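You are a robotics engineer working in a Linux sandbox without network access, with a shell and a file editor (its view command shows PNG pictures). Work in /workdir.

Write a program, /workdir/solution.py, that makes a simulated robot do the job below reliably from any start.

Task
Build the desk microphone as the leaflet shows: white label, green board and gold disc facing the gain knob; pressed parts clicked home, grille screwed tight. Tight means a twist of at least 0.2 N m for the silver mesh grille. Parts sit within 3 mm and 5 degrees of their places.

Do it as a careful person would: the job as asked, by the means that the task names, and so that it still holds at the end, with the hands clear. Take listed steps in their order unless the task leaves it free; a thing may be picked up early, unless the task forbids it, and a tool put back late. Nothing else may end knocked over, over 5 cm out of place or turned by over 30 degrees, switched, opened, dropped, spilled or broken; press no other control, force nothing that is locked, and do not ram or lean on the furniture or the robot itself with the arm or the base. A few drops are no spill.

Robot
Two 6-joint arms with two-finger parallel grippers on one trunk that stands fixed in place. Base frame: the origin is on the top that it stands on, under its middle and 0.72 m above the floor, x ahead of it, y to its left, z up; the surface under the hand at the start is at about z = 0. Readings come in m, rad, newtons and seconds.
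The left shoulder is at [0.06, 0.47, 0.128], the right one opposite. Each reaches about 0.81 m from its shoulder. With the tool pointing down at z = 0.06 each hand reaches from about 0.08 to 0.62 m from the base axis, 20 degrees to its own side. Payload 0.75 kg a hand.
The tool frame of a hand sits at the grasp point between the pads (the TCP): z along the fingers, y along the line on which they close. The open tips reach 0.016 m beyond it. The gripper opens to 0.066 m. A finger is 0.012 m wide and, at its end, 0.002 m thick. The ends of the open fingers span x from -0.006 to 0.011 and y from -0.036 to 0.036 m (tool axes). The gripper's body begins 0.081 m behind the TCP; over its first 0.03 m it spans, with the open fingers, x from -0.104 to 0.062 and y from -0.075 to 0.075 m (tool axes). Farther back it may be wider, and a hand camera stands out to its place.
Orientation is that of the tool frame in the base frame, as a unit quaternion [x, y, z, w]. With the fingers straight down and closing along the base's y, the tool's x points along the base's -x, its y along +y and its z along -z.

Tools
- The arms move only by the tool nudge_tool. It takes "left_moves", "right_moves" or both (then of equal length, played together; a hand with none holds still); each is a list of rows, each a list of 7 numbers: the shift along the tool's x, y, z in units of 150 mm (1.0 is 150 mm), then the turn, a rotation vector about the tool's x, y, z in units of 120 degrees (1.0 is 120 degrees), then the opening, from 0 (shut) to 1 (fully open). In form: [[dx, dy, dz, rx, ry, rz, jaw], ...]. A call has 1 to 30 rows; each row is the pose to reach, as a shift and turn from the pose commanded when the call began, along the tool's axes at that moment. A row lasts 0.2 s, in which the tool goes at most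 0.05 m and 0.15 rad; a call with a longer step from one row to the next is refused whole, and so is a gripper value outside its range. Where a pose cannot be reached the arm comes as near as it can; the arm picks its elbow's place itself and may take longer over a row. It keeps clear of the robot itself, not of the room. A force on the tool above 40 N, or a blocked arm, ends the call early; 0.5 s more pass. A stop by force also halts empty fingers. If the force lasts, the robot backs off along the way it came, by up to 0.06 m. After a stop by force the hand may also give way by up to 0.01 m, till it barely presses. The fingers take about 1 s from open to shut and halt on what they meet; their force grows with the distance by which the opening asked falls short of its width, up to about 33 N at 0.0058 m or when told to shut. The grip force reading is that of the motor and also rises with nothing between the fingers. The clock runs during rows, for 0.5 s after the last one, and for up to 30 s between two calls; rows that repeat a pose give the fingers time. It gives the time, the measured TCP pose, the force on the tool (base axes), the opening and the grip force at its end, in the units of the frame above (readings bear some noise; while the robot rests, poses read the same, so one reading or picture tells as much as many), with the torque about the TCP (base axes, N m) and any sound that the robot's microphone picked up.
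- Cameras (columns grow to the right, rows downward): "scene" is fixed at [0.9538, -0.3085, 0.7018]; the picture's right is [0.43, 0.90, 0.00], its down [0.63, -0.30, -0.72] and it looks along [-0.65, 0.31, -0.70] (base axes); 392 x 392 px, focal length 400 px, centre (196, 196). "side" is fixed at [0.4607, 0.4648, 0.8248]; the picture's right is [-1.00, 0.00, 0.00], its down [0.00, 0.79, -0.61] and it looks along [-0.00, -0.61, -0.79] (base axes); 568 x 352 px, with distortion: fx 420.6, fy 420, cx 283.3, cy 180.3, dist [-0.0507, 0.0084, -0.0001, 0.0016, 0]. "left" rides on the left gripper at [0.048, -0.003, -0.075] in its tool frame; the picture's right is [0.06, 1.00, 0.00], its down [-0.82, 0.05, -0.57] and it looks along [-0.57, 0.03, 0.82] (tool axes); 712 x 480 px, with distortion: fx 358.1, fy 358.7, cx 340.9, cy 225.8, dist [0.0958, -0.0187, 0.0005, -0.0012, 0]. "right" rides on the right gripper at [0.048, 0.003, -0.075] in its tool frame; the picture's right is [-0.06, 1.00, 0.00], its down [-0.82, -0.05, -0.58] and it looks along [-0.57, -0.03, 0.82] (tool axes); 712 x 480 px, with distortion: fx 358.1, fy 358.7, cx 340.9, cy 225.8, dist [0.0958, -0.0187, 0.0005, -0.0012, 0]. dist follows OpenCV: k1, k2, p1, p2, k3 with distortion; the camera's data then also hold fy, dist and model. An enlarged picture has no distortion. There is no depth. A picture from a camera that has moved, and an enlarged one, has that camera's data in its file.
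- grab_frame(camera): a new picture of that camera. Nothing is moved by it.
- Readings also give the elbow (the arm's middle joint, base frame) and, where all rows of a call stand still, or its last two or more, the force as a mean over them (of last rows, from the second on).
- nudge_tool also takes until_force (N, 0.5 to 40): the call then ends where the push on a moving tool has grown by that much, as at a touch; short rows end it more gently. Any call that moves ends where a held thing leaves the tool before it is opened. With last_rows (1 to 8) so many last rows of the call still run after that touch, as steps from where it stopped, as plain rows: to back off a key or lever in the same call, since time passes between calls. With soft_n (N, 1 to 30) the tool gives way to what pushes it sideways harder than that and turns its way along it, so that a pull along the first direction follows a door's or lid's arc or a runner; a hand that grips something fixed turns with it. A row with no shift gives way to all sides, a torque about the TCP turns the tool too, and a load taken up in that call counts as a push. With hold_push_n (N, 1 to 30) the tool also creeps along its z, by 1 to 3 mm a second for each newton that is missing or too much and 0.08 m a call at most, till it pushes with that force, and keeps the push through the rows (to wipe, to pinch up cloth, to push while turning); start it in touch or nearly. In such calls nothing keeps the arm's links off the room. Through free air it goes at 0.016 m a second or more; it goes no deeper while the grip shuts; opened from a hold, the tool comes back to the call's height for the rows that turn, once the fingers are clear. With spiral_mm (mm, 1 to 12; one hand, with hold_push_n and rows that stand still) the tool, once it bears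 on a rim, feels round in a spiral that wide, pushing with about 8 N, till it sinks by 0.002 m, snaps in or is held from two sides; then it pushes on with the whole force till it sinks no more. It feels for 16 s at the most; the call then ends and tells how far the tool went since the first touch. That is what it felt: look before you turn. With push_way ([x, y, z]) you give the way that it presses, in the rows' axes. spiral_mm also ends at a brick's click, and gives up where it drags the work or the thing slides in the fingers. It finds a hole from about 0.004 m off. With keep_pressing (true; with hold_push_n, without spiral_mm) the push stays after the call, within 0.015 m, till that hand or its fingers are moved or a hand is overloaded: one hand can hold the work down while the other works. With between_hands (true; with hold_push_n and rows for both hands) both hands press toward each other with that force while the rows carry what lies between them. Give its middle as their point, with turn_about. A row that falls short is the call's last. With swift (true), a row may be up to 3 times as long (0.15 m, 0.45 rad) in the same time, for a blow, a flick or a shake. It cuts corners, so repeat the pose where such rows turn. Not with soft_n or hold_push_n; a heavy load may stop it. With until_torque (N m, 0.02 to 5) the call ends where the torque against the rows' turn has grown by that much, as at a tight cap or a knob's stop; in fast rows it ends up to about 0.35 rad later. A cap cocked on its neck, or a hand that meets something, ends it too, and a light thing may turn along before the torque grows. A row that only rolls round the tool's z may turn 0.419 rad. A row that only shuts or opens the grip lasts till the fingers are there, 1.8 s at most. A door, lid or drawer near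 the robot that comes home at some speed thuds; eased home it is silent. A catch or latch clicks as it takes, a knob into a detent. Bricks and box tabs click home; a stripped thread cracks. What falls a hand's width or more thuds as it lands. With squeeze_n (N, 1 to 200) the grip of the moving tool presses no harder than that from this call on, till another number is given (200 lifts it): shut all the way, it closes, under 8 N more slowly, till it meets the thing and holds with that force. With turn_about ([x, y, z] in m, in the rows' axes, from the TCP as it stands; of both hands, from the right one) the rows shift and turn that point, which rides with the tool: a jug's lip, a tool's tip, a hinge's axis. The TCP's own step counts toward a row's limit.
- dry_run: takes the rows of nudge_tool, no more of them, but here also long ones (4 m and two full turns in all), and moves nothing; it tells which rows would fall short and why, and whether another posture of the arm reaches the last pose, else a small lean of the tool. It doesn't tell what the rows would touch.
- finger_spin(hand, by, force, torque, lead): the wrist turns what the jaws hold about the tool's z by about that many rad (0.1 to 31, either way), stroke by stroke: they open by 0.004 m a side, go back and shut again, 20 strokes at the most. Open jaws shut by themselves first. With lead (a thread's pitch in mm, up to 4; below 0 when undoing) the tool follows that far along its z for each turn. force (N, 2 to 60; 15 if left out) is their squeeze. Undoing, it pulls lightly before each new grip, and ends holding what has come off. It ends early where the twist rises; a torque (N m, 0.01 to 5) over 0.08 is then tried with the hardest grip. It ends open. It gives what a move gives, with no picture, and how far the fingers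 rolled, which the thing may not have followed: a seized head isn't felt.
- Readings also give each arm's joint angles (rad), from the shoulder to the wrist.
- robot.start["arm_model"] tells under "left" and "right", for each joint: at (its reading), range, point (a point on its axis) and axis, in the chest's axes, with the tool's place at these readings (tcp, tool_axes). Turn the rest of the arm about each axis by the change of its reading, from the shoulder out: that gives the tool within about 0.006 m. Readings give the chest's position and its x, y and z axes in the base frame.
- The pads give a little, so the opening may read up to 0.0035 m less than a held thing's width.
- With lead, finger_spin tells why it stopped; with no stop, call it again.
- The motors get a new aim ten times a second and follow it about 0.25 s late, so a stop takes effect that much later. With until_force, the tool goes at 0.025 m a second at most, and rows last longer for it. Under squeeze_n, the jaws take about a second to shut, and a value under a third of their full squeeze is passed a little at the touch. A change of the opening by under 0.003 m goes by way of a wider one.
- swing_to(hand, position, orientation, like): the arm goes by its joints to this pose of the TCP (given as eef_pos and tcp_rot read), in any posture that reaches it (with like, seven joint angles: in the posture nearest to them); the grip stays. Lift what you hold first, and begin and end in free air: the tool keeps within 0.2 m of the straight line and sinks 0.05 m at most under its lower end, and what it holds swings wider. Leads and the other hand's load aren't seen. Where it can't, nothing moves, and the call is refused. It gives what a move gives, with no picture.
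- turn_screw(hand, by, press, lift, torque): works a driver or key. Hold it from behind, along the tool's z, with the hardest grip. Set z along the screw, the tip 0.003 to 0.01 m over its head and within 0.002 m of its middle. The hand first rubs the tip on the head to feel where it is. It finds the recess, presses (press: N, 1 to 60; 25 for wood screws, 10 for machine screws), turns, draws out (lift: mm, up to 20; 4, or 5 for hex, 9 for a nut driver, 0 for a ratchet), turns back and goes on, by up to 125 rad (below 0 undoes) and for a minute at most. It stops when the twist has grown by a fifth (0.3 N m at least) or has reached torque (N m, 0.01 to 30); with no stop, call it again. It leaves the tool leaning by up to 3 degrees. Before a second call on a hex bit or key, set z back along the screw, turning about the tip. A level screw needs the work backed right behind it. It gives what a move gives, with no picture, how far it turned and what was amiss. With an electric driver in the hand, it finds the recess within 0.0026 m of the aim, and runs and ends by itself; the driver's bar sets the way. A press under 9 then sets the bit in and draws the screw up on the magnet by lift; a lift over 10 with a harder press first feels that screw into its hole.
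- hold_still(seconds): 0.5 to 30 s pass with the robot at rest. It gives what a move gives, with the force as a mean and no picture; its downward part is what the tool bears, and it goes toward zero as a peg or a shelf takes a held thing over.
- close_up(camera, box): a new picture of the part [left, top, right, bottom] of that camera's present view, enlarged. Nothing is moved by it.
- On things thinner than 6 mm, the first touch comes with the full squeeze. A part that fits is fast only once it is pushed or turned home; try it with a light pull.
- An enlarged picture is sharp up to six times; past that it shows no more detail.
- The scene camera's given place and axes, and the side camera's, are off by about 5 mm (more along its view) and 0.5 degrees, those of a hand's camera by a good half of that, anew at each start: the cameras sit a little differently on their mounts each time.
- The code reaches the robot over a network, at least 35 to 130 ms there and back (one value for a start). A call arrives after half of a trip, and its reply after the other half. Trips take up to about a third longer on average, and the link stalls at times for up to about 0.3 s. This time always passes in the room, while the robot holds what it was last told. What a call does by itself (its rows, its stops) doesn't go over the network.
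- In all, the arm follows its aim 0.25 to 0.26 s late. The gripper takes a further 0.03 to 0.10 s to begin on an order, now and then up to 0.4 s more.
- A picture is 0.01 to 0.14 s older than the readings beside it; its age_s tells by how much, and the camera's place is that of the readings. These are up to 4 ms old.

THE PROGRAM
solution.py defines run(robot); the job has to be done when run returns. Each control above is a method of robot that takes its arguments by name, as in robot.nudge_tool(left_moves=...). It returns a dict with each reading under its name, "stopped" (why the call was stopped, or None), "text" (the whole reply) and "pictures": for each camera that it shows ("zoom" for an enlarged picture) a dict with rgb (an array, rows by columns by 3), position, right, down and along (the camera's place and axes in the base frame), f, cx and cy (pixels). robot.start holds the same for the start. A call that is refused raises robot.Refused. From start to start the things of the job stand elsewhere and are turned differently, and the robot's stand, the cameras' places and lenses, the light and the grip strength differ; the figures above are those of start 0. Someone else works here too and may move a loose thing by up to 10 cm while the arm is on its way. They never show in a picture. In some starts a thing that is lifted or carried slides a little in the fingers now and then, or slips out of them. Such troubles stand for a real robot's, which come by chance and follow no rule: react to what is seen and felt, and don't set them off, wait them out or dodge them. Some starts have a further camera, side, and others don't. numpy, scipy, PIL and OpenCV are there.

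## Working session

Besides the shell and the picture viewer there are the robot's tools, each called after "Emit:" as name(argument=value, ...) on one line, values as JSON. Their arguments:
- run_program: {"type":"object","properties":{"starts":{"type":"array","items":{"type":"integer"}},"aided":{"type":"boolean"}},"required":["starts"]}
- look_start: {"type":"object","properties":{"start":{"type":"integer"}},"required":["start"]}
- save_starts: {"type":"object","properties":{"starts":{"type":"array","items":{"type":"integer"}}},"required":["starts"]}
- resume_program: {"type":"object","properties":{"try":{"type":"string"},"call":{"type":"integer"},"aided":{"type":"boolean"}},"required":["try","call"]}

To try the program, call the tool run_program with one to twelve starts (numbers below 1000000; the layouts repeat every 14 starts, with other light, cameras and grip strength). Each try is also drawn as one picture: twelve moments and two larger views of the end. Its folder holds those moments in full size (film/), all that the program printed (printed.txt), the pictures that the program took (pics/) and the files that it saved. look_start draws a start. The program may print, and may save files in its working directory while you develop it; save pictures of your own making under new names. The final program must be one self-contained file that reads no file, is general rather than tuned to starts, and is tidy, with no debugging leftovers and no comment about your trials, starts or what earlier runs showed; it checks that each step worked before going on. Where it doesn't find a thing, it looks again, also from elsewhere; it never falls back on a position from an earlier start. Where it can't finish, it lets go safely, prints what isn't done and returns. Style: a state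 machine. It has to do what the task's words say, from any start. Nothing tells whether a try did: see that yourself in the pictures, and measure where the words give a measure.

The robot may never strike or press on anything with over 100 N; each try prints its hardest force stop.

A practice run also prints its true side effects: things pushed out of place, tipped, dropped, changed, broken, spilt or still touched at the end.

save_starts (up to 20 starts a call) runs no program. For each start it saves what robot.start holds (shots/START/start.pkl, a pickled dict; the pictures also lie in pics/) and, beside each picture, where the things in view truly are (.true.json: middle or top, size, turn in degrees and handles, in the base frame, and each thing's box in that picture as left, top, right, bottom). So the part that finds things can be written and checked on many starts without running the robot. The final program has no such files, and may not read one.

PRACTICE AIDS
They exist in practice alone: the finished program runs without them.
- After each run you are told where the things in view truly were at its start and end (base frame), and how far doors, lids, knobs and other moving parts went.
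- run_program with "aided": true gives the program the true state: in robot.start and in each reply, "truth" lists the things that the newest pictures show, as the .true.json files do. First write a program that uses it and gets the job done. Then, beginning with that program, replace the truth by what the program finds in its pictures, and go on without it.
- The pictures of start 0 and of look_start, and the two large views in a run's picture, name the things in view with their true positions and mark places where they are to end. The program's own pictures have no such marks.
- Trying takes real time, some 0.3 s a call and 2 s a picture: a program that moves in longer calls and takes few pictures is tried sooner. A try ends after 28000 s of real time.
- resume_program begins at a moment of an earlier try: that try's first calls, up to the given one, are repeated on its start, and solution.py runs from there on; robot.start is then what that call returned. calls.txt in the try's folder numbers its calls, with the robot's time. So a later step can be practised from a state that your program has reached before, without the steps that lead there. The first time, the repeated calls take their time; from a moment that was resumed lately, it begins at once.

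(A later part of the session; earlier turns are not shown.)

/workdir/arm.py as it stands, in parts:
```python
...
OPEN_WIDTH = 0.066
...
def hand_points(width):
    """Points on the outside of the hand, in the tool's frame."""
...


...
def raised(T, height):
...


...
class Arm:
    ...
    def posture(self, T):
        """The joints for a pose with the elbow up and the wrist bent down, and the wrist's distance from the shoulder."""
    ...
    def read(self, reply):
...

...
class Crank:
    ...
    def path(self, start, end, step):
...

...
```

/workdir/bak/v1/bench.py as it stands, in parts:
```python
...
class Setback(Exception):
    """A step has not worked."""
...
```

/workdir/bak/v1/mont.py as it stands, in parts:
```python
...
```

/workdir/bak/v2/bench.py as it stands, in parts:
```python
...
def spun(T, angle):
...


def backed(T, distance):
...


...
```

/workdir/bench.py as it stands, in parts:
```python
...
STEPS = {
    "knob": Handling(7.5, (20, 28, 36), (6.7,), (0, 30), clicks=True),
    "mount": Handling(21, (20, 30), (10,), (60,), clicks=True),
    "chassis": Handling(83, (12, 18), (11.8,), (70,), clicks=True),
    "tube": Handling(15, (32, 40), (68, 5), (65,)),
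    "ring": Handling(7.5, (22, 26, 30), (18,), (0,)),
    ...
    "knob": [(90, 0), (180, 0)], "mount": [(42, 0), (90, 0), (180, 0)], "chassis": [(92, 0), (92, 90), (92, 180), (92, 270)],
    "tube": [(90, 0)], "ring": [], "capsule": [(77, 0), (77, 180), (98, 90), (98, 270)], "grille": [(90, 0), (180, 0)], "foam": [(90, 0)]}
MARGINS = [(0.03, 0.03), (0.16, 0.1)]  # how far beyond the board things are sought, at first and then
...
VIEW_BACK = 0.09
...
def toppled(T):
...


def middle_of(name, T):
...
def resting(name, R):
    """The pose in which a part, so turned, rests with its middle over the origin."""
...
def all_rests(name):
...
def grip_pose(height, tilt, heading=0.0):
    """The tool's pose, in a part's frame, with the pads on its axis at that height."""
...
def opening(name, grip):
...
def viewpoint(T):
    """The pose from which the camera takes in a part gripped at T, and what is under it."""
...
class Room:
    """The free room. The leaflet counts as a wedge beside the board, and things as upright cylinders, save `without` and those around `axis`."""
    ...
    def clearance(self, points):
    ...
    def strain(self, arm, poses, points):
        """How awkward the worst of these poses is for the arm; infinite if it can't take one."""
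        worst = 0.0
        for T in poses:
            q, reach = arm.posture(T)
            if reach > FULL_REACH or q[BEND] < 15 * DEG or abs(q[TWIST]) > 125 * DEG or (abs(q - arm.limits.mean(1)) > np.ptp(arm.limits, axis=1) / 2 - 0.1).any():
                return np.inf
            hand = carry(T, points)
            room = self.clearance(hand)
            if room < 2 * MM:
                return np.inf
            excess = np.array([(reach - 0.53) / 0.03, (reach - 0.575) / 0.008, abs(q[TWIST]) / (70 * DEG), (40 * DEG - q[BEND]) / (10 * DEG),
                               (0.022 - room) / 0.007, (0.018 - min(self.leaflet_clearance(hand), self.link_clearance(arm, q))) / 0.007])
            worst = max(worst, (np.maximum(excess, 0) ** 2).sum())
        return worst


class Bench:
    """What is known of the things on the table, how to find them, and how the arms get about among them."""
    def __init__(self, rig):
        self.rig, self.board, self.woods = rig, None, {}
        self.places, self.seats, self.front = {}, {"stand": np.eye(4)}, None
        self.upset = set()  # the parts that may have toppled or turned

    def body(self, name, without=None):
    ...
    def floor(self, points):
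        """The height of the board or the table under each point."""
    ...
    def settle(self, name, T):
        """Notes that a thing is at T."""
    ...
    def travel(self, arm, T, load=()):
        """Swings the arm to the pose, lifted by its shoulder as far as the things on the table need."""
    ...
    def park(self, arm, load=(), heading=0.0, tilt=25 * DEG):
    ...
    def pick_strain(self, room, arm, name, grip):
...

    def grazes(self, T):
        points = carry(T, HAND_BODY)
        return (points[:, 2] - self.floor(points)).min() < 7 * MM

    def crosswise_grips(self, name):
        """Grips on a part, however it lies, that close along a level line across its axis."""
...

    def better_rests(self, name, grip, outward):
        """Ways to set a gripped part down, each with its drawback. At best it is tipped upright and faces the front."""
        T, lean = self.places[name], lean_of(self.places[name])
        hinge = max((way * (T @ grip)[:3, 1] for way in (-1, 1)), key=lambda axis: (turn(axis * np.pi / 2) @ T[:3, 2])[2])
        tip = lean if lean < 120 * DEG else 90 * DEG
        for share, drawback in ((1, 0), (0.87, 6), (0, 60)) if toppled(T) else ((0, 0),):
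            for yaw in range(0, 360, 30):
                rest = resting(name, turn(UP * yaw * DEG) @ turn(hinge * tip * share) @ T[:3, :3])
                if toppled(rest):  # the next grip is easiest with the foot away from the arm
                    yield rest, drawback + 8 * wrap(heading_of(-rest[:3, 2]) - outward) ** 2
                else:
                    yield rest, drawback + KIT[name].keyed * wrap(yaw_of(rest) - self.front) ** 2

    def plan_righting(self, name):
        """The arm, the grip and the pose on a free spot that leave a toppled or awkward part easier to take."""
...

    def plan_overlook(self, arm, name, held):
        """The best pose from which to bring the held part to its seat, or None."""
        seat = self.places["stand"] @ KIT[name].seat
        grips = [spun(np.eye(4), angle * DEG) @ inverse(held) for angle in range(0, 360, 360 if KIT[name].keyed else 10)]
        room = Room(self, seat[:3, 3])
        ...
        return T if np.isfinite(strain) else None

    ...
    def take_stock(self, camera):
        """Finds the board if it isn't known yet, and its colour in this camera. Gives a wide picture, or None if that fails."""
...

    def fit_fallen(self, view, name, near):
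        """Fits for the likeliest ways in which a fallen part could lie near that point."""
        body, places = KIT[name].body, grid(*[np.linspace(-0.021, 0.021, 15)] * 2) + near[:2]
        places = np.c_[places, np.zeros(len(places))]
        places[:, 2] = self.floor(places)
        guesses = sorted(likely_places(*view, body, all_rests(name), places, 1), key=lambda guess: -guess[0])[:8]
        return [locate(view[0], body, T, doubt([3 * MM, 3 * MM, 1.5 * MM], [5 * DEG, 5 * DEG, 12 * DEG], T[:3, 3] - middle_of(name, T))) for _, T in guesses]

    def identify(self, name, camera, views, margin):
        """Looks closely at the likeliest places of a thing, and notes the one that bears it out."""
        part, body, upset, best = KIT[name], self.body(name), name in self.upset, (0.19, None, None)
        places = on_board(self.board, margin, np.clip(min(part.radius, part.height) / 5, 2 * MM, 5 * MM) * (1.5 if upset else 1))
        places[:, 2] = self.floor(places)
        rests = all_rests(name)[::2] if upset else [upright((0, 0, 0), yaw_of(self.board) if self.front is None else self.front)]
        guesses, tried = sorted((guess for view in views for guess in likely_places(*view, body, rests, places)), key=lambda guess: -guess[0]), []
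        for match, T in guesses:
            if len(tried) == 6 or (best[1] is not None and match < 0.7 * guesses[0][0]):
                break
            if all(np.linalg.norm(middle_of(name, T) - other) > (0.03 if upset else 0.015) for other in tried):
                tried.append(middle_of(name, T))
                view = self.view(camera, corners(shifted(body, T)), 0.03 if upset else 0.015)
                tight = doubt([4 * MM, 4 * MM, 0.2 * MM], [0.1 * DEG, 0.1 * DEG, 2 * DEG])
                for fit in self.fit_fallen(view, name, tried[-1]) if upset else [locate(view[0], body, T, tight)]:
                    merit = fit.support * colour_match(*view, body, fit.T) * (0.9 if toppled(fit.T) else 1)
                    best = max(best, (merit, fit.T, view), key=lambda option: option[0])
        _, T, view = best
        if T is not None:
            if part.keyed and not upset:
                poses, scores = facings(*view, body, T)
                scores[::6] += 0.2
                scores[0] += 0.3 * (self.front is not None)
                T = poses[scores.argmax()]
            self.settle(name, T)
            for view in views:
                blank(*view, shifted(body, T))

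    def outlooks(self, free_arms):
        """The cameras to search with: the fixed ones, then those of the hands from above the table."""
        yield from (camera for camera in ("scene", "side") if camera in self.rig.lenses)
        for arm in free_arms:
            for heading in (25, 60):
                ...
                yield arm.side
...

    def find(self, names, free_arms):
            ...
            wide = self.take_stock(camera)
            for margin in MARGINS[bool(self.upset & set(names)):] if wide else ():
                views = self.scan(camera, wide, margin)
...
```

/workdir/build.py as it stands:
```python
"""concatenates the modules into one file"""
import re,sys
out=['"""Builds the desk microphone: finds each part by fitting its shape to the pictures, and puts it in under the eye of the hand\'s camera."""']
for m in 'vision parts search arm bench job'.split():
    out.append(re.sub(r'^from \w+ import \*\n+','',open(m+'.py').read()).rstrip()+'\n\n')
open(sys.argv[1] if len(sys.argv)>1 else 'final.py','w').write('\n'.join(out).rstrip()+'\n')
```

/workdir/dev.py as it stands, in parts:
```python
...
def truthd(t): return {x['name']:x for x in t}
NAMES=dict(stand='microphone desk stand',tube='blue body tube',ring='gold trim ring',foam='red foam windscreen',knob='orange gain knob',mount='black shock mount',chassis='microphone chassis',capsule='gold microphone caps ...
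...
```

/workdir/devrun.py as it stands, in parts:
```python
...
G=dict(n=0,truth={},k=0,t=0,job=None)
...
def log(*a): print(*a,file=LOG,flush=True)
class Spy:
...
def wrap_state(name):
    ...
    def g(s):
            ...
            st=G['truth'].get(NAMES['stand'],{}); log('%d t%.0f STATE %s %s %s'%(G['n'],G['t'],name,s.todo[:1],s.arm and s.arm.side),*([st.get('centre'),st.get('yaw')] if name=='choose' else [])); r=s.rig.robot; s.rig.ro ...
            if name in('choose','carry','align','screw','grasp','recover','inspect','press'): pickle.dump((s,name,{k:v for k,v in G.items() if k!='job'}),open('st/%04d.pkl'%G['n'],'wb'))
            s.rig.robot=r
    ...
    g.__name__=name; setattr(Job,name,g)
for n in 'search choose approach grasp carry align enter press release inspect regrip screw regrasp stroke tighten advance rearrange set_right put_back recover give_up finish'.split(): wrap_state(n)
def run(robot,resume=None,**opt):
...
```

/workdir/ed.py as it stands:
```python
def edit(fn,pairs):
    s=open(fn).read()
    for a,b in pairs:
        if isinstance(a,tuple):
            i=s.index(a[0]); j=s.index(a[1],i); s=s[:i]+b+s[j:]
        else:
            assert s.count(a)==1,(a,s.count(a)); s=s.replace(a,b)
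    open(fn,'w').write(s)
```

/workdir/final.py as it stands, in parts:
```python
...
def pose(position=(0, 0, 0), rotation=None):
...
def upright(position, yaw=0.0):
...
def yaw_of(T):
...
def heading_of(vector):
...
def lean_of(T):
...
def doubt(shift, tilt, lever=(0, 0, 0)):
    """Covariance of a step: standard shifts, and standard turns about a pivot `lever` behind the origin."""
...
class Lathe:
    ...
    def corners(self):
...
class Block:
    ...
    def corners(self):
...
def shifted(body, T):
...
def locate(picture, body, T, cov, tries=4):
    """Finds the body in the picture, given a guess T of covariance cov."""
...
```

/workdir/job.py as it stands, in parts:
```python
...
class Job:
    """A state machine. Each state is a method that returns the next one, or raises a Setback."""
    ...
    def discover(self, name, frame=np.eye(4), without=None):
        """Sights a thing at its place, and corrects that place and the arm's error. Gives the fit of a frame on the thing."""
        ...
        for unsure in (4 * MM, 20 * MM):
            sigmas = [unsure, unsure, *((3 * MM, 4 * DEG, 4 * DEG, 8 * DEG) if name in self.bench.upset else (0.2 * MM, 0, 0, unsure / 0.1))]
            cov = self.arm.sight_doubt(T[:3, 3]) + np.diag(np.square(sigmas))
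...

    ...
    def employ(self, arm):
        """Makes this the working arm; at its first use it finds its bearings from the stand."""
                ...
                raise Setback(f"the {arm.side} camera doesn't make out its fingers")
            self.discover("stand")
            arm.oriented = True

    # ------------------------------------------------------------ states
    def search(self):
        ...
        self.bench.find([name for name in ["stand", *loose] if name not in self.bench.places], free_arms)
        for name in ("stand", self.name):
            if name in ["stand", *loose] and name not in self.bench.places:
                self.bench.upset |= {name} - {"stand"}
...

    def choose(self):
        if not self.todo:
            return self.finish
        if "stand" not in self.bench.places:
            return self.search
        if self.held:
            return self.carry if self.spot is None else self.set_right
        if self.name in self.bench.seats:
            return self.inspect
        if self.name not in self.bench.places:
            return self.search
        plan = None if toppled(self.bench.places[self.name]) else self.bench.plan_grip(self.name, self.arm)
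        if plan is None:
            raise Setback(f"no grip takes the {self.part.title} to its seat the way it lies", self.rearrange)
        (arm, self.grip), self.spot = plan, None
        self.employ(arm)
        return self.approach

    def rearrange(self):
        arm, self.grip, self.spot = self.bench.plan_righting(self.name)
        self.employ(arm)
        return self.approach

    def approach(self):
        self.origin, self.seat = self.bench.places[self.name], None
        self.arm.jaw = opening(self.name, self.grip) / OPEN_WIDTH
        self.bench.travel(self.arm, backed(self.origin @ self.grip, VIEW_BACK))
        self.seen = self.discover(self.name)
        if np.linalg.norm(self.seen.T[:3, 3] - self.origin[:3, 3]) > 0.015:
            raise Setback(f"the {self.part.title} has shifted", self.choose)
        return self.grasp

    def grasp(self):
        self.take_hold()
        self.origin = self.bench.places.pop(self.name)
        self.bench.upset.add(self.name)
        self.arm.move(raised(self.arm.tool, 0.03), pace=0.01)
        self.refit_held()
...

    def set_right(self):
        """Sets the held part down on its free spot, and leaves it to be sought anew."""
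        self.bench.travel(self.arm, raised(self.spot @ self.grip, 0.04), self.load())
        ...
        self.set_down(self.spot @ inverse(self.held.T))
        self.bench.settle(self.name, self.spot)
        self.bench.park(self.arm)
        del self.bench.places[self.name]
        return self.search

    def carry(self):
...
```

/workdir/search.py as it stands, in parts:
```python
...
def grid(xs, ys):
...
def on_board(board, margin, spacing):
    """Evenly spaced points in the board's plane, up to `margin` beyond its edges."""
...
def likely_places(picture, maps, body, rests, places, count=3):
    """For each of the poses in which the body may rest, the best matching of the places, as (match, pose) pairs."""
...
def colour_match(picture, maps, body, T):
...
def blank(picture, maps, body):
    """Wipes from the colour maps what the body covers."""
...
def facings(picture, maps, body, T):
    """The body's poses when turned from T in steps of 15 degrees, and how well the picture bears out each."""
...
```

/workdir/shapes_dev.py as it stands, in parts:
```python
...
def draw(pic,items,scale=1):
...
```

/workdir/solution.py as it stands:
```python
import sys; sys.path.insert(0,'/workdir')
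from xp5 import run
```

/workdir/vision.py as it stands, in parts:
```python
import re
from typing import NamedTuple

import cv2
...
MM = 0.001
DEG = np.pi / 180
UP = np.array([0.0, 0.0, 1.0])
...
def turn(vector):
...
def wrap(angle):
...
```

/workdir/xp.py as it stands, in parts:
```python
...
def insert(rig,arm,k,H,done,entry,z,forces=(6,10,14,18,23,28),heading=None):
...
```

```bash
cd /workdir && cat > e1.py <<'EOF'
from ed import edit
edit('bench.py',[
('''        self.upset = set()  # the parts that may have toppled or turned
''','''        self.upset, self.barren = None, []  # the part that may have toppled or turned, and places where it proved not to be
'''),
(('    def fit_fallen(','    def outlooks'),'''    def fit_fallen(self, view, name, near):
        """The merit and the pose of the likeliest way in which a fallen part lies near that point."""
        body, places, options = KIT[name].body, grid(*[np.linspace(-0.021, 0.021, 15)] * 2) + near[:2], [(0, None)]
        places = np.c_[places, np.zeros(len(places))]
        places[:, 2] = self.floor(places)
        for _, T in sorted(likely_places(*view, body, all_rests(name), places, 1), key=lambda guess: -guess[0])[:10]:
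            fit = locate(view[0], body, T, doubt(2.5 * MM, [5 * DEG, 5 * DEG, 12 * DEG], T[:3, 3] - middle_of(name, T)))
            options.append((fit.support * colour_match(*view, body, fit.T) * (0.9 if toppled(fit.T) else 1), fit.T))
        return max(options, key=lambda option: option[0])

    def fit_standing(self, view, name, T):
        fit = locate(view[0], self.body(name), T, doubt([4 * MM, 4 * MM, 0.2 * MM], [0.1 * DEG, 0.1 * DEG, 2 * DEG]))
        return fit.support * colour_match(*view, self.body(name), fit.T), fit.T

    def identify(self, name, camera, views, margin):
        """Looks closely at the likeliest places of a thing, and notes the one that bears it out."""
        part, body, upset = KIT[name], self.body(name), name == self.upset
        places = on_board(self.board, margin, np.clip(min(part.radius, part.height) / 5, 2 * MM, 5 * MM) * (1.5 if upset else 1))
        places[:, 2] = self.floor(places)
        rests = all_rests(name)[::2] if upset else [upright((0, 0, 0), yaw_of(self.board) if self.front is None else self.front)]
        guesses = sorted((guess for view in views for guess in likely_places(*view, body, rests, places)), key=lambda guess: -guess[0])
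        best, tried, reach = (0.13 if upset else 0.19, None, None), [], 0.03 if upset else 0.015
        for match, T in guesses:
            if len(tried) == 6 or (best[1] is not None and match < (0.5 if upset else 0.7) * guesses[0][0]):
                break
            if all(np.linalg.norm(middle_of(name, T) - other) > reach for other in tried + self.barren * upset):
                tried.append(middle_of(name, T))
                view = self.view(camera, corners(shifted(body, T)), reach)
                fitted = self.fit_fallen(view, name, tried[-1]) if upset else self.fit_standing(view, name, T)
                best = max(best, (*fitted, view), key=lambda option: option[0])
        _, T, view = best
        if T is not None:
            if part.keyed and not upset:
                poses, scores = facings(*view, body, T)
                scores[::6] += 0.2
                scores[0] += 0.3 * (self.front is not None)
                T = poses[scores.argmax()]
            self.settle(name, T)
            for view in views:
                blank(*view, shifted(body, T))

'''),
('for margin in MARGINS[bool(self.upset & set(names)):] if wide else ():','for margin in MARGINS if wide else ():'),
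('''    def grazes(self, T):''','''    def plan_views(self, name):
        """Arms, and poses from which their cameras take in a part from different sides."""
        middle, room = middle_of(name, self.places[name]), Room(self)
        views = [(arm, viewpoint(pose(middle) @ grip_pose(0.02, 20 * DEG, heading_of(middle - arm.shoulder) + angle * DEG)))
                 for arm in sorted(self.rig.arms.values(), key=lambda arm: np.linalg.norm(middle - arm.shoulder)) for angle in (0, -55, 55)]
        return [(arm, T) for arm, T in views if room.strain(arm, [T], hand_points(OPEN_WIDTH)) < 30]

    def grazes(self, T):'''),
])
edit('job.py',[
('if name in self.bench.upset else','if name == self.bench.upset else'),
('''            self.discover("stand")
            arm.oriented = True''','''            self.discover("stand")
            self.bench.take_stock(arm.side)
            arm.oriented = True'''),
(('''        for name in ("stand", self.name):
            if name in ["stand"''','    def choose(self)'),'''        if "stand" not in self.bench.places:
            raise Setback("the desk stand is nowhere to be seen")
        if self.name in loose and self.name not in self.bench.places:
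            self.bench.upset, self.bench.barren = self.name, []
            raise Setback(f"the {self.part.title} is nowhere to be seen")
        return self.examine if self.name in loose and self.name == self.bench.upset else self.choose

    def examine(self):
        """Looks from near by at how a fallen part lies, and from further sides until it is clear where its front is."""
        views, scores, misses = self.bench.plan_views(self.name), np.zeros(24), 0
        middle = middle_of(self.name, self.bench.places[self.name])
        for arm, pose_to_look_from in views:
            self.employ(arm)
            self.bench.travel(arm, pose_to_look_from)
            view = self.bench.view(arm.side, [middle], self.part.height / 2 + 0.04)
            merit, T = self.bench.fit_fallen(view, self.name, middle)
            if merit < 0.17:
                misses += 1
            elif self.part.keyed and not toppled(T):
                poses, more = facings(*view, self.part.body, spun(T, -yaw_of(T)))
                scores += more
                self.bench.settle(self.name, poses[scores.argmax()])
            elif not scores.any():
                self.bench.settle(self.name, T)
                return self.choose
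            if misses == 2 or scores.max() > np.roll(scores, -scores.argmax())[3:-2].max() + 0.15:
                break
        if scores.any():
            return self.choose
        self.bench.barren.append(middle)
        del self.bench.places[self.name]
        raise Setback(f"the {self.part.title} isn't where it seemed to be")

'''),
('''        self.bench.upset.add(self.name)
''','''        self.bench.upset, self.bench.barren = self.name, []
'''),
('''        """Sets the held part down on its free spot, and leaves it to be sought anew."""''','''        """Sets the held part down on its free spot."""'''),
('''        self.bench.settle(self.name, self.spot)
        self.bench.park(self.arm)
        del self.bench.places[self.name]
        return self.search
''','''        self.bench.settle(self.name, self.spot)
        return self.examine
'''),
])
edit('devrun.py',[("advance rearrange","advance examine rearrange"),("if name in('choose',","if name in('examine','rearrange','choose',")])
EOF
python3 e1.py; cat > xp4.py <<'EOF'
"""after the drops of run 037: find and right each part in turn"""
import devrun,pickle
from devrun import *
def load(robot):
    devrun.LOG=open('log.txt','w'); os.makedirs('o',exist_ok=True); os.makedirs('st',exist_ok=True)
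    for f in open('/workdir/cur.txt').read().split():
        job,state,g=pickle.load(open('/workdir/runs/'+f,'rb'))
        if np.allclose(g['truth'][NAMES['stand']]['centre'],truthd(robot.start['truth'])[NAMES['stand']]['centre'],atol=.003): break
    else: raise KeyError
    G.update(g); job.rig.robot=Spy(robot); G['job']=job; G['dump']=1; G['drop']=[]; job.spot=getattr(job,'spot',None); job.bench.upset=None; job.bench.barren=[]; return job
def check(job,n,tag='FOUND'):
    t=G['truth'][NAMES[n]]; T=job.bench.places.get(n)
    if T is None: log(tag,n,'none','true',t['centre'],t['tilt']); return
    c=carry(T,UP*KIT[n].height/2); log(tag,n,'off',((c-t['centre'])/MM).round(0),'lean %.0f true %.0f'%(lean_of(T)/DEG,t['tilt']),'xyaw %.0f true %.0f'%(heading_of(T[:3,0])/DEG,t['yaw']))
def from_truth(n):
    t=G['truth'][NAMES[n]]; R=Rotation.from_euler('ZX',(t['yaw'],t['tilt']),degrees=True).as_matrix(); return pose(np.array(t['centre'])-R[:,2]*KIT[n].height/2,R)
class Done(BaseException): pass
def run(robot):
    job=load(robot); b=job.bench
    for a in job.rig.arms.values(): a.oriented=False
    b.places={'stand':b.places['stand'],**{n:from_truth(n) for n in STEPS}}
    ff=B.Bench.fit_fallen
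    def spy(s,view,name,near):
        m,T=ff(s,view,name,near); log('  FALLEN',name,'merit %.2f'%m,'' if T is None else 'lean %.0f'%(lean_of(T)/DEG),near)
        if T is not None: cv2.imwrite('o/F%04d_%s.jpg'%(G['n'],name),draw(view[0],[(KIT[name].body,T,(0,255,0))])[::-1,::-1,::-1])
        return m,T
    B.Bench.fit_fallen=spy; B.locate=devrun.real_locate
    ap=Job.approach
    def approach(s):
        check(s,s.name)
        if s.spot is None: raise Done
        log('PLAN',s.arm.side,'pick tilt %.0f'%(np.arcsin(-(b.places[s.name]@s.grip)[2,0])/DEG),'put tilt %.0f'%(np.arcsin(-(s.spot@s.grip)[2,0])/DEG),'spot',s.spot[:3,3],'lean %.0f'%(lean_of(s.spot)/DEG))
        return ap(s)
    approach.__name__='approach'; Job.approach=approach; wrap_state('approach')
    for n in open('/workdir/parts.txt').read().split():
        job.todo,job.setbacks,b.upset,b.barren=[n],0,n,[]; del b.places[n]
        try: job.run(job.search)
        except Done: pass
        except Exception: log(traceback.format_exc()); break
        log('RESULT',n,job.setbacks,G['truth'][NAMES[n]])
        if n not in b.places: b.places[n]=from_truth(n)
    log('END',G['n'])
EOF
echo capsule tube mount foam grille > parts.txt
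printf "import sys; sys.path.insert(0,'/workdir')\nfrom xp4 import run\n" > solution.py; python3 -c "import xp4"
cat > t35.py <<'EOF'
import pickle,time,sys
from xp4 import *
for f in open('cur.txt').read().split():
    job,_,g=pickle.load(open('runs/'+f,'rb')); G.update(g); b=job.bench; b.upset=None
    b.places={'stand':b.places['stand'],**{n:from_truth(n) for n in STEPS}}
    for n in STEPS:
        if not toppled(b.places[n]) or n=='ring': continue
        t=time.time()
        try:
            arm,grip,spot=b.plan_righting(n); P=b.places[n]@grip
            print(f[:11],n,'lean %.0f'%(lean_of(b.places[n])/DEG),'views',len(b.plan_views(n)),arm.side,'pick tilt %.0f'%(np.arcsin(-P[2,0])/DEG),'put tilt %.0f'%(np.arcsin(-(spot@grip)[2,0])/DEG),'spot',spot[:3,3],'lean %.0f'%(lean_of(spot)/DEG),'q',(arm.posture(P)[0]/DEG).round(),(arm.posture(spot@grip)[0]/DEG).round(),'%.0fs'%(time.time()-t),flush=True)
        except Setback as e: print(f[:11],n,e)
EOF
timeout 500 python3 t35.py
```

```text
037_start0/ tube lean 90 views 3 left pick tilt 48 put tilt -42 spot [0.253 0.035 0.007] lean 0 q [ 58.  59.  43. -22.  35.  27.] [49. 31. 97. 50. 60. 66.] 0s
037_start0/ capsule lean 77 views 6 left pick tilt 30 put tilt -47 spot [0.287 0.212 0.007] lean 0 q [ 67.  30.  91.   7.  31. -15.] [ 73.   4. 145. -87.  40. -49.] 2s
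037_start0/ grille lean 90 views 6 left pick tilt 48 put tilt -42 spot [0.287 0.212 0.007] lean 0 q [ 88.  16. 122. -62.  59. 126.] [ 62.  34.  90. -21.  95. -27.] 3s
037_start0/ foam lean 90 views 4 left pick tilt 36 put tilt -42 spot [0.288 0.208 0.013] lean 12 q [ 45.  29.  91.  24.  29. -40.] [ 54.  38.  82.  -8. 104. -11.] 2s
037_start13 mount lean 33 views 4 right pick tilt 30 put tilt 63 spot [ 0.134 -0.228  0.007] lean 0 q [ 65.  53.  45. -22.  58.  45.] [122.   7. 158. -82.  64. 165.] 4s
037_start13 chassis lean 99 views 2 right pick tilt 30 put tilt -69 spot [ 0.171 -0.262  0.007] lean 0 q [ 75.   6. 129.  43.  36. -92.] [ 95.  20. 119. -38. 101. -23.] 2s
037_start13 tube lean 66 views 4 right pick tilt -12 put tilt 54 spot [ 0.171 -0.262  0.007] lean 0 q [ 55.   2. 127.  12.  44. 121.] [ 81.  24. 115. -23.  91. 165.] 2s
037_start13 capsule lean 98 views 6 right pick tilt 36 put tilt -49 spot [ 0.132 -0.231  0.009] lean 13 q [ 67.  42.  72. -35.  41.  61.] [114.  -4. 156. -73.  52. -34.] 2s
037_start13 grille lean 90 views 3 left pick tilt -6 put tilt -6 spot [0.415 0.19  0.03 ] lean 90 q [  39.   31.   81.   -0.   66. -151.] [37. 29. 86.  2. 75. -4.] 1s
037_start13 foam lean 89 views 2 left pick tilt 42 put tilt 42 spot [0.409 0.229 0.036] lean 89 q [ 50.  40.  73. -21.  30.  36.] [  17.   29.   94.   44.   79. -122.] 1s
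037_start15 tube lean 90 views 4 right pick tilt 36 put tilt -42 spot [ 0.283 -0.212  0.012] lean 12 q [  37.   41.   69.   27.   97. -137.] [ 57.  36.  86. -14. 100. -20.] 2s
037_start15 capsule lean 77 views 3 left pick tilt 6 put tilt 6 spot [0.253 0.017 0.016] lean 77 q [38. 30. 85.  3. 58. -8.] [  65.   32.   81.    5.   71. -161.] 1s
037_start15 grille lean 90 views 3 left pick tilt -6 put tilt -6 spot [0.475 0.239 0.03 ] lean 90 q [  29.   35.   74.   -4.   68. -106.] [27. 32. 79.  4. 74. 10.] 2s
037_start15 foam lean 89 views 0 left pick tilt 48 put tilt 48 spot [0.228 0.005 0.036] lean 89 q [ 44.  44.  69. -28.  21.  38.] [  52.   37.   82.   52.   74. -118.] 1s
037_start5/ chassis lean 92 views 1 right pick tilt 6 put tilt 86 spot [ 0.505 -0.107  0.012] lean 12 q [ 63.   8. 120.   7.  49. -88.] [  57.   39.   95. -109.   63.  138.] 4s
037_start5/ tube no arm has room to take the body tube
037_start5/ capsule lean 77 views 6 left pick tilt 30 put tilt 30 spot [0.273 0.196 0.016] lean 77 q [ 76.  45.  63. -29.  87. 124.] [ 56.  23. 102. -13.  82. 163.] 1s
037_start5/ grille lean 90 views 3 left pick tilt 48 put tilt -42 spot [0.268 0.214 0.007] lean 0 q [  30.   -8.  159.   38.   66. -156.] [ 75.   4. 142. -73.  41. -54.] 3s
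037_start5/ foam lean 90 views 6 left pick tilt -36 put tilt 54 spot [0.232 0.179 0.007] lean 0 q [50. 31. 90. 29. 78. 51.] [ 74.  37.  90. -29. 100. 153.] 2s
```

```bash
cd /workdir && cat > e1.py <<'EOF'
from ed import edit
edit('bench.py',[
(('''        middle, room = middle_of(name, self.places[name]), Room(self)
''','    def grazes'),'''        middle, room, views = middle_of(name, self.places[name]), Room(self), []
        for arm in sorted(self.rig.arms.values(), key=lambda arm: np.linalg.norm(middle - arm.shoulder)):
            for heading in heading_of(middle - arm.shoulder) + np.array([0, -55, 55]) * DEG:
                poses = [viewpoint(pose(middle) @ grip_pose(0.02, tilt * DEG, heading)) for tilt in (20, 35, 5)]
                views += [(arm, T) for T in poses if room.strain(arm, [T], hand_points(OPEN_WIDTH)) < 20][:1]
        return views

'''),
('excess = np.array([(reach - 0.53) / 0.03, (reach - 0.575) / 0.008,','excess = np.array([(0.27 - reach) / 0.03, (reach - 0.53) / 0.03, (reach - 0.575) / 0.008,'),
])
EOF
python3 e1.py; python3 -c "import xp4"
```

```text
(no output)
```

Emit:
resume_program(try="037_start0", call=182, aided=true)

```text
start 0: the program ran to its end; ended at 751 s after 278 calls; force stops 0; side effects: none; picture: runs/042_start0/film.png
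truly, at the start (base frame, m): microphone desk stand middle [0.36, -0.074, 0.037], turned 136.0 degrees; blue body tube middle [0.584, -0.18, 0.032], turned 136.0 degrees; gold trim ring middle [0.315, 0.081, 0.012], turned 136.0 degrees; red foam windscreen middle [0.247, 0.148, 0.036], turned 136.0 degrees; orange gain knob middle [0.509, -0.107, 0.014], turned 136.0 degrees; black shock mount middle [0.446, -0.186, 0.023], turned 136.0 degrees; microphone chassis middle [0.514, -0.252, 0.056], turned 136.0 degrees; gold microphone capsule middle [0.246, 0.01, 0.027], turned 136.0 degrees; silver mesh grille middle [0.178, 0.076, 0.036], turned 136.0 degrees; leaflet middle [0.2, -0.284, 0.133], turned 129.0 degrees; microphone kit board middle [0.388, -0.045, 0.004], turned 136.0 degrees
truly, at the end (base frame, m): microphone desk stand middle [0.36, -0.074, 0.037], turned 136.0 degrees; blue body tube middle [0.182, 0.023, 0.032], turned -78.0 degrees; gold trim ring middle [0.345, 0.02, 0.012], turned -173.0 degrees; red foam windscreen middle [0.315, 0.163, 0.036], turned -105.0 degrees; orange gain knob middle [0.513, -0.103, 0.014], turned 140.0 degrees; black shock mount middle [0.398, -0.149, 0.024], turned 140.0 degrees; microphone chassis middle [0.513, -0.253, 0.056], turned 136.0 degrees; gold microphone capsule middle [0.315, 0.095, 0.027], turned 46.0 degrees; silver mesh grille middle [0.205, 0.127, 0.036], turned 147.0 degrees; folded purple t-shirt middle [-0.107, 0.149, 0.031], turned 136.0 degrees; folded purple t-shirt middle [-0.099, 0.149, 0.01], turned 134.0 degrees; microphone kit board middle [0.388, -0.045, 0.004], turned 136.0 degrees; leaflet middle [0.201, -0.284, 0.133], turned 129.0 degrees; orange t-shirt middle [0.573, -0.514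, 0.028], its own corners (two of the hem, then the upper outer ends) [[0.684, -0.469, 0.002], [0.53, -0.476, 0.001], [0.558, -0.475, 0.017], [0.657, -0.544, 0.001]], the middle of its top edge [0.509, -0.546, 0.006], 21% lying open
Setback: no grip takes the capsule to its seat the way it lies
Setback: no grip takes the body tube to its seat the way it lies
Setback: no grip takes the body tube to its seat the way it lies
Setback: no grip takes the body tube to its seat the way it lies
Setback: no grip takes the foam windscreen to its seat the way it lies
Setback: no grip takes the mesh grille to its seat the way it lies
```

```bash
cd /workdir; grep "FOUND\|FALLEN\|PLAN\|RESULT\|SETBACK\|END\|STATE\|Error\|SAID\|TRUTH" runs/042_start0/log.txt | cut -c1-190
```

```text
182 t288 STATE search ['capsule'] right
  FALLEN capsule merit 0.36 lean 79 [ 0.283 -0.035  0.022]
  FALLEN capsule merit 0.05 lean 78 [ 0.437 -0.138  0.022]
  FALLEN capsule merit 0.05 lean 80 [ 0.532 -0.23   0.022]
198 t288 STATE examine ['capsule'] right
  FALLEN capsule merit 0.19 lean 95 [ 0.284 -0.034  0.023]
204 t310 STATE choose ['capsule'] right [0.36, -0.074, 0.037] 136.0
  SETBACK no grip takes the capsule to its seat the way it lies
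204 t310 STATE rearrange ['capsule'] right
210 t327 STATE approach ['capsule'] left
FOUND capsule off [8. 9. 1.] lean 95 true 77 xyaw 10 true -164
PLAN left pick tilt 36 put tilt -47 spot [0.321 0.104 0.009] lean 12
213 t337 STATE grasp ['capsule'] left
224 t350 STATE choose ['capsule'] left [0.36, -0.074, 0.037] 136.0
224 t350 STATE set_right ['capsule'] left
234 t369 STATE examine ['capsule'] left
  FALLEN capsule merit 0.67 lean 1 [0.321 0.104 0.027]
236 t375 STATE choose ['capsule'] left [0.36, -0.074, 0.037] 136.0
236 t375 STATE approach ['capsule'] left
FOUND capsule off [ 8. 10. -0.] lean 0 true 0 xyaw 46 true 46
RESULT capsule 1 {'name': 'gold microphone capsule', 'centre': [0.315, 0.095, 0.027], 'size': [0.03, 0.018, 0.04], 'yaw': 46.0, 'tilt': 0, 'foot_top_z': [0.007, 0.047]}
236 t375 STATE search ['tube'] left
  FALLEN tube merit 0.53 lean 90 [ 0.478 -0.106  0.03 ]
  FALLEN tube merit 0.53 lean 90 [ 0.507 -0.115  0.032]
252 t381 STATE examine ['tube'] left
  FALLEN tube merit 0.66 lean 90 [ 0.48  -0.101  0.027]
254 t391 STATE choose ['tube'] right [0.36, -0.074, 0.037] 136.0
  SETBACK no grip takes the body tube to its seat the way it lies
254 t391 STATE rearrange ['tube'] right
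254 t391 STATE approach ['tube'] right
FOUND tube off [7. 8. 1.] lean 90 true 90 xyaw 48 true -132
PLAN right pick tilt -0 put tilt -0 spot [0.223 0.023 0.03 ] lean 90
256 t399 STATE grasp ['tube'] right
      SAID 268 the right upper arm leant on something, up to 8 N
      SAID 269 the right upper arm leant on something, up to 8 N
270 t414 STATE choose ['tube'] right [0.36, -0.074, 0.037] 136.0
270 t414 STATE set_right ['tube'] right
280 t431 STATE examine ['tube'] right
  FALLEN tube merit 0.51 lean 90 [ 0.218 -0.001  0.03 ]
282 t435 STATE choose ['tube'] right [0.36, -0.074, 0.037] 136.0
  SETBACK no grip takes the body tube to its seat the way it lies
282 t435 STATE rearrange ['tube'] right
284 t445 STATE approach ['tube'] left
FOUND tube off [ 8.  7. -1.] lean 90 true 90 xyaw -12 true 168
PLAN left pick tilt 0 put tilt 0 spot [0.261 0.011 0.03 ] lean 90
286 t451 STATE grasp ['tube'] left
296 t462 STATE choose ['tube'] left [0.36, -0.074, 0.037] 136.0
296 t462 STATE set_right ['tube'] left
306 t481 STATE examine ['tube'] left
  FALLEN tube merit 0.59 lean 90 [0.253 0.035 0.03 ]
308 t484 STATE choose ['tube'] left [0.36, -0.074, 0.037] 136.0
  SETBACK no grip takes the body tube to its seat the way it lies
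308 t484 STATE rearrange ['tube'] left
309 t492 STATE approach ['tube'] right
FOUND tube off [ 8. 11. -0.] lean 90 true 90 xyaw 18 true 17
PLAN right pick tilt 42 put tilt -36 spot [0.186 0.031 0.012] lean 12
312 t499 STATE grasp ['tube'] right
324 t512 STATE choose ['tube'] right [0.36, -0.074, 0.037] 136.0
324 t512 STATE set_right ['tube'] right
335 t533 STATE examine ['tube'] right
  FALLEN tube merit 0.66 lean 0 [0.186 0.031 0.032]
338 t544 STATE choose ['tube'] left [0.36, -0.074, 0.037] 136.0
339 t550 STATE approach ['tube'] right
FOUND tube off [ 8. 11.  0.] lean 0 true 0 xyaw 0 true -78
RESULT tube 3 {'name': 'blue body tube', 'centre': [0.182, 0.023, 0.032], 'size': [0.047, 0.047, 0.05], 'yaw': -78.0, 'tilt': 0, 'foot_top_z': [0.007, 0.057]}
339 t550 STATE search ['mount'] right
  FALLEN mount merit 0.25 lean 173 [ 0.417 -0.151  0.036]
  FALLEN mount merit 0.32 lean 6 [ 0.391 -0.135  0.023]
  FALLEN mount merit 0.05 lean 86 [ 0.216 -0.111  0.016]
  FALLEN mount merit 0.08 lean 93 [ 0.442 -0.132  0.029]
  FALLEN mount merit 0.04 lean 90 [0.054 0.089 0.016]
  FALLEN mount merit 0.04 lean 175 [0.03  0.071 0.029]
358 t550 STATE examine ['mount'] right
  FALLEN mount merit 0.26 lean 6 [ 0.403 -0.137  0.023]
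  FALLEN mount merit 0.27 lean 6 [ 0.403 -0.137  0.023]
  FALLEN mount merit 0.21 lean 6 [ 0.403 -0.137  0.023]
  FALLEN mount merit 0.34 lean 6 [ 0.403 -0.137  0.023]
367 t610 STATE choose ['mount'] left [0.36, -0.074, 0.037] 136.0
368 t621 STATE approach ['mount'] right
FOUND mount off [ 7. 11. -1.] lean 0 true 6 xyaw 139 true 140
RESULT mount 0 {'name': 'black shock mount', 'centre': [0.398, -0.148, 0.024], 'size': [0.058, 0.058, 0.032], 'yaw': 140.0, 'tilt': 6, 'foot_top_z': [0.005, 0.043]}
368 t621 STATE search ['foam'] right
  FALLEN foam merit 0.60 lean 90 [0.439 0.07  0.036]
  FALLEN foam merit 0.61 lean 90 [0.468 0.062 0.036]
383 t621 STATE examine ['foam'] right
  FALLEN foam merit 0.69 lean 90 [0.441 0.072 0.033]
385 t632 STATE choose ['foam'] left [0.36, -0.074, 0.037] 136.0
  SETBACK no grip takes the foam windscreen to its seat the way it lies
385 t632 STATE rearrange ['foam'] left
385 t632 STATE approach ['foam'] left
FOUND foam off [ 8. 10.  1.] lean 90 true 90 xyaw -154 true -154
PLAN left pick tilt 36 put tilt -42 spot [0.322 0.173 0.013] lean 12
387 t639 STATE grasp ['foam'] left
396 t648 STATE choose ['foam'] left [0.36, -0.074, 0.037] 136.0
396 t648 STATE set_right ['foam'] left
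407 t668 STATE examine ['foam'] left
  FALLEN foam merit 0.78 lean 0 [0.322 0.173 0.036]
409 t673 STATE choose ['foam'] left [0.36, -0.074, 0.037] 136.0
409 t673 STATE approach ['foam'] left
FOUND foam off [ 7. 11. -0.] lean 0 true 0 xyaw -0 true -105
RESULT foam 1 {'name': 'red foam windscreen', 'centre': [0.315, 0.163, 0.036], 'size': [0.058, 0.058, 0.057], 'yaw': -105.0, 'tilt': 0, 'foot_top_z': [0.007, 0.064]}
409 t673 STATE search ['grille'] left
  FALLEN grille merit 0.05 lean 87 [0.209 0.221 0.024]
  FALLEN grille merit 0.06 lean 87 [0.077 0.085 0.024]
  FALLEN grille merit 0.17 lean 100 [0.231 0.132 0.035]
  FALLEN grille merit 0.04 lean 87 [0.255 0.257 0.024]
  FALLEN grille merit 0.04 lean 90 [ 0.212 -0.078  0.024]
  FALLEN grille merit 0.04 lean 93 [ 0.253 -0.107  0.028]
429 t679 STATE examine ['grille'] left
  FALLEN grille merit 0.39 lean 90 [0.223 0.137 0.033]
431 t696 STATE choose ['grille'] left [0.36, -0.074, 0.037] 136.0
  SETBACK no grip takes the mesh grille to its seat the way it lies
431 t696 STATE rearrange ['grille'] left
431 t696 STATE approach ['grille'] left
FOUND grille off [ 9. 10. -3.] lean 90 true 90 xyaw -92 true -92
PLAN left pick tilt 54 put tilt -36 spot [0.217 0.14  0.007] lean 0
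434 t706 STATE grasp ['grille'] left
445 t718 STATE choose ['grille'] left [0.36, -0.074, 0.037] 136.0
445 t718 STATE set_right ['grille'] left
457 t742 STATE examine ['grille'] left
  FALLEN grille merit 0.48 lean 0 [0.217 0.14  0.035]
460 t751 STATE choose ['grille'] left [0.36, -0.074, 0.037] 136.0
460 t751 STATE approach ['grille'] left
FOUND grille off [ 9. 10. -1.] lean 0 true 0 xyaw -0 true 147
RESULT grille 1 {'name': 'silver mesh grille', 'centre': [0.205, 0.127, 0.036], 'size': [0.047, 0.047, 0.057], 'yaw': 147.0, 'tilt': 0, 'foot_top_z': [0.007, 0.064]}
END 460
```

```bash
cd /workdir && o=runs/042_start0/o; ls $o | grep F0 | tr '\n' ' '; python3 mont.py 3 0.6 $(ls $o/F*capsule* | tail -2) $(ls $o/0213*discover*jpg | tail -1) $(ls $o/F*mount* | tail -3)
```

```text
F0196_capsule.jpg F0197_capsule.jpg F0198_capsule.jpg F0204_capsule.jpg F0236_capsule.jpg F0251_tube.jpg F0252_tube.jpg F0254_tube.jpg F0282_tube.jpg F0308_tube.jpg F0338_tube.jpg F0353_mount.jpg F0354_mount.jpg F0355_mount.jpg F0356_mount.jpg F0357_mount.jpg F0358_mount.jpg F0360_mount.jpg F0362_mount.jpg F0364_mount.jpg F0367_mount.jpg F0382_foam.jpg F0383_foam.jpg F0385_foam.jpg F0409_foam.jpg F0424_grille.jpg F0425_grille.jpg F0426_grille.jpg F0427_grille.jpg F0428_grille.jpg F0429_grille.jpg F0431_grille.jpg F0460_grille.jpg 
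```

View /workdir/pics/m.png

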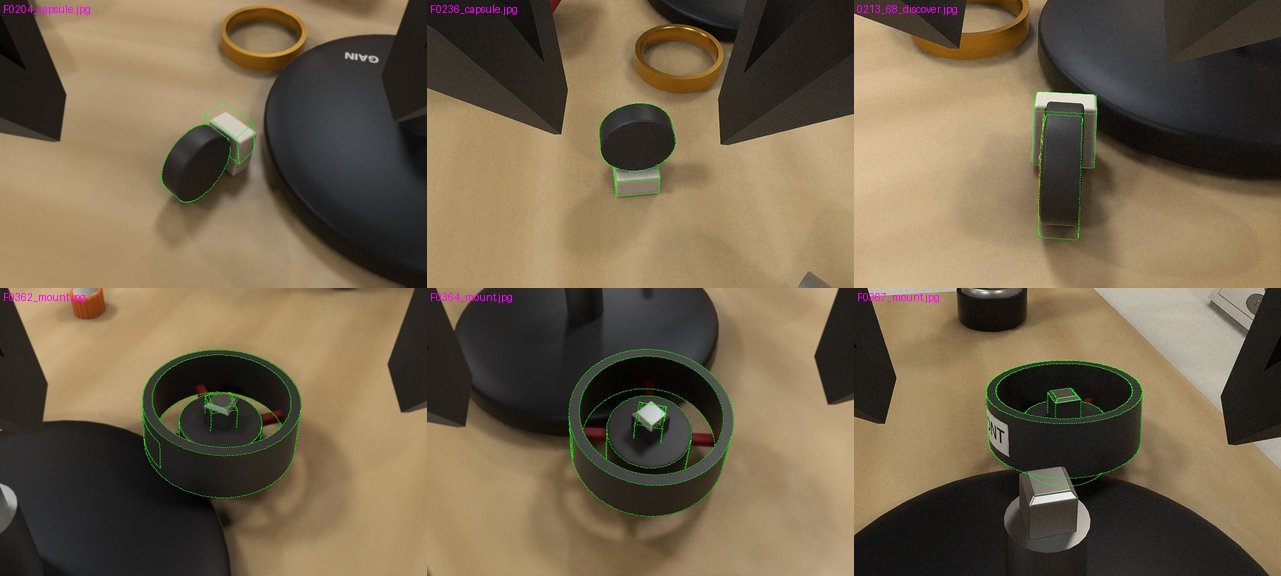

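```bash
cd /workdir && cat > e1.py <<'EOF'
from ed import edit
edit('bench.py',[
('[(77, 0), (77, 180), (98, 90), (98, 270)]','[(98, 0), (77, 90), (98, 180), (77, 270)]'),
(('    def better_rests(','    def plan_overlook'),'''    def better_rests(self, name, grip):
        """Ways to set a gripped part down, each with its drawback. At best it is tipped upright and faces the front."""
        T, lean = self.places[name], lean_of(self.places[name])
        hinge = max((way * (T @ grip)[:3, 1] for way in (-1, 1)), key=lambda axis: (turn(axis * np.pi / 2) @ T[:3, 2])[2])
        tip = lean if lean < 120 * DEG else 90 * DEG
        for share, drawback in ((1, 0), (0.87, 6), (0, 50)) if toppled(T) else ((0, 0),):
            for yaw in range(0, 360, 30):
                rest = resting(name, turn(UP * yaw * DEG) @ turn(hinge * tip * share) @ T[:3, :3])
                yield rest, drawback + (KIT[name].keyed and not toppled(rest)) * wrap(yaw_of(rest) - self.front) ** 2

    def tipping_strain(self, room, name, T):
        """The strain of gripping a part that lies at T so that it can be tipped upright."""
        pick = pose(carry(T, UP * STEPS[name].height * MM)) @ grip_pose(0, 42 * DEG, heading_of(-T[:3, 2]))
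        return min(room.strain(arm, [pick, backed(pick, VIEW_BACK)], hand_points(OPEN_WIDTH)) for arm in self.rig.arms.values())

    def plan_righting(self, name):
        """The arm, the grip and the pose on a free spot that leave a toppled or awkward part easier to take."""
        room, least, plan = Room(self, self.places[name][:3, 3], name), np.inf, None
        spots = sorted(on_board(self.board, -0.05, 0.05), key=lambda spot: -room.clearance(spot[None]))[:16]
        for arm, grip in product(self.rig.arms.values(), self.crosswise_grips(name)):
            pick, hand = self.pick_strain(room, arm, name, grip), hand_points(opening(name, grip))
            for spot, (rest, drawback) in product(spots, self.better_rests(name, grip)):
                T = pose(spot) @ rest
                if pick + drawback < least and not self.grazes(T @ grip):
                    strain = pick + drawback + room.strain(arm, [T @ grip, raised(T @ grip, 0.04), backed(T @ grip, 0.035)], hand)
                    strain += self.tipping_strain(room, name, T) if toppled(T) and strain < least else 0
                    if strain < least:
                        least, plan = strain, (arm, grip, T)
        if plan is None:
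            raise Setback(f"no arm has room to take the {KIT[name].title}")
        return plan

'''),
])
edit('vision.py',[('import re\n','import re\nfrom itertools import product\n')])
EOF
python3 e1.py; timeout 400 python3 t35.py | cut -c1-130; timeout 170 python3 t30.py | head -4 | cut -c1-200
```

```text
037_start0/ tube lean 90 views 4 left pick tilt 48 put tilt -42 spot [0.253 0.035 0.007] lean 0 q [ 58.  59.  43. -22.  35.  27.] 
037_start0/ capsule lean 77 views 6 left pick tilt -24 put tilt 53 spot [0.288 0.07  0.007] lean 0 q [ 67.  31.  88.   4.  39. 167
037_start0/ grille lean 90 views 6 left pick tilt 48 put tilt -42 spot [0.287 0.212 0.007] lean 0 q [ 88.  16. 122. -62.  59. 126.
037_start0/ foam lean 90 views 4 left pick tilt 36 put tilt -42 spot [0.288 0.208 0.013] lean 12 q [ 45.  29.  91.  24.  29. -40.]
037_start13 mount lean 33 views 6 right pick tilt 30 put tilt 63 spot [ 0.097 -0.194  0.007] lean 0 q [ 65.  53.  45. -22.  58.  4
037_start13 chassis lean 99 views 2 right pick tilt 30 put tilt -69 spot [ 0.171 -0.262  0.007] lean 0 q [ 75.   6. 129.  43.  36.
037_start13 tube lean 66 views 4 right pick tilt -12 put tilt 54 spot [ 0.171 -0.262  0.007] lean 0 q [ 55.   2. 127.  12.  44. 12
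037_start13 capsule lean 98 views 6 right pick tilt -24 put tilt 61 spot [ 0.095 -0.197  0.009] lean 13 q [  65.   46.   62.  -19.
037_start13 grille lean 90 views 4 left pick tilt -6 put tilt -6 spot [0.377 0.19  0.03 ] lean 90 q [  39.   31.   81.   -0.   66.
037_start13 foam lean 89 views 3 left pick tilt 42 put tilt 42 spot [0.409 0.229 0.036] lean 89 q [ 50.  40.  73. -21.  30.  36.] 
037_start15 tube lean 90 views 4 right pick tilt 36 put tilt -42 spot [ 0.283 -0.212  0.012] lean 12 q [  37.   41.   69.   27.   
037_start15 capsule lean 77 views 4 left pick tilt 6 put tilt 6 spot [0.229 0.041 0.016] lean 77 q [38. 30. 85.  3. 58. -8.] [66. 
037_start15 grille lean 90 views 3 left pick tilt 12 put tilt 12 spot [0.223 0.049 0.03 ] lean 90 q [ 30.  35.  75. -10.  66.  77.
037_start15 foam lean 89 views 2 left pick tilt 48 put tilt 48 spot [ 0.292 -0.028  0.036] lean 89 q [ 44.  44.  69. -28.  21.  38
037_start5/ chassis lean 92 views 1 right pick tilt 6 put tilt 86 spot [ 0.505 -0.107  0.012] lean 12 q [ 63.   8. 120.   7.  49. 
037_start5/ tube no arm has room to take the body tube
037_start5/ capsule lean 77 views 6 left pick tilt 30 put tilt 30 spot [0.249 0.184 0.016] lean 77 q [ 76.  45.  63. -29.  87. 124
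037_start5/ grille lean 90 views 3 left pick tilt 60 put tilt -30 spot [0.268 0.214 0.007] lean 0 q [  23.    6.  157.   39.   71.
037_start5/ foam lean 90 views 6 left pick tilt -36 put tilt 54 spot [0.232 0.179 0.007] lean 0 q [50. 31. 90. 29. 78. 51.] [ 74. 
 0 kn r28 c30 | mo r20 c83 | ch r18 c86 | tu r32 c26 | ri l30 c99 | ca r15 c68 | gr r32 c60 | SCREW r0 r0.562 c52 | fo l40 c99
 2 kn r28 c36 | mo r20 c89 | ch r18 c97 | tu r32 c35 | ri l30 c99 | ca r15 c63 | gr r32 c55 | SCREW r0 r0.563 c53 | fo l40 c99
 4 kn r28 c32 | mo r20 c88 | ch r18 c89 | tu r40 c34 | ri l30 c99 | ca r15 c70 | gr r32 c52 | SCREW r0 r0.564 c53 | fo l40 c99
 5 kn r28 c20 | mo r20 c61 | ch r18 c76 | tu r32 c27 | ri l30 c99 | ca r15 c29 | gr r32 c21 | SCREW r0 r0.572 c25 | fo l40 c99
```

```bash
cd /workdir && cat > stub_drop.py <<'EOF'
import sys,os; sys.path.insert(0,'/workdir')
import devrun
DROPS=[['chassis'],['capsule'],['mount','capsule'],['knob','chassis'],['ring','tube']]
def run(robot):
    s=int(os.getcwd().split('start')[-1]); devrun.run(robot,drop=DROPS[s%5])
EOF
cp stub_drop.py solution.py; python3 build.py /tmp/x.py && python3 -c "
import sys; sys.path.insert(0,'/tmp'); import x" && wc -l /tmp/x.py; mkdir -p bak/v5 && cp vision.py parts.py search.py arm.py bench.py job.py devrun.py bak/v5/
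```

```text
1960 /tmp/x.py
```

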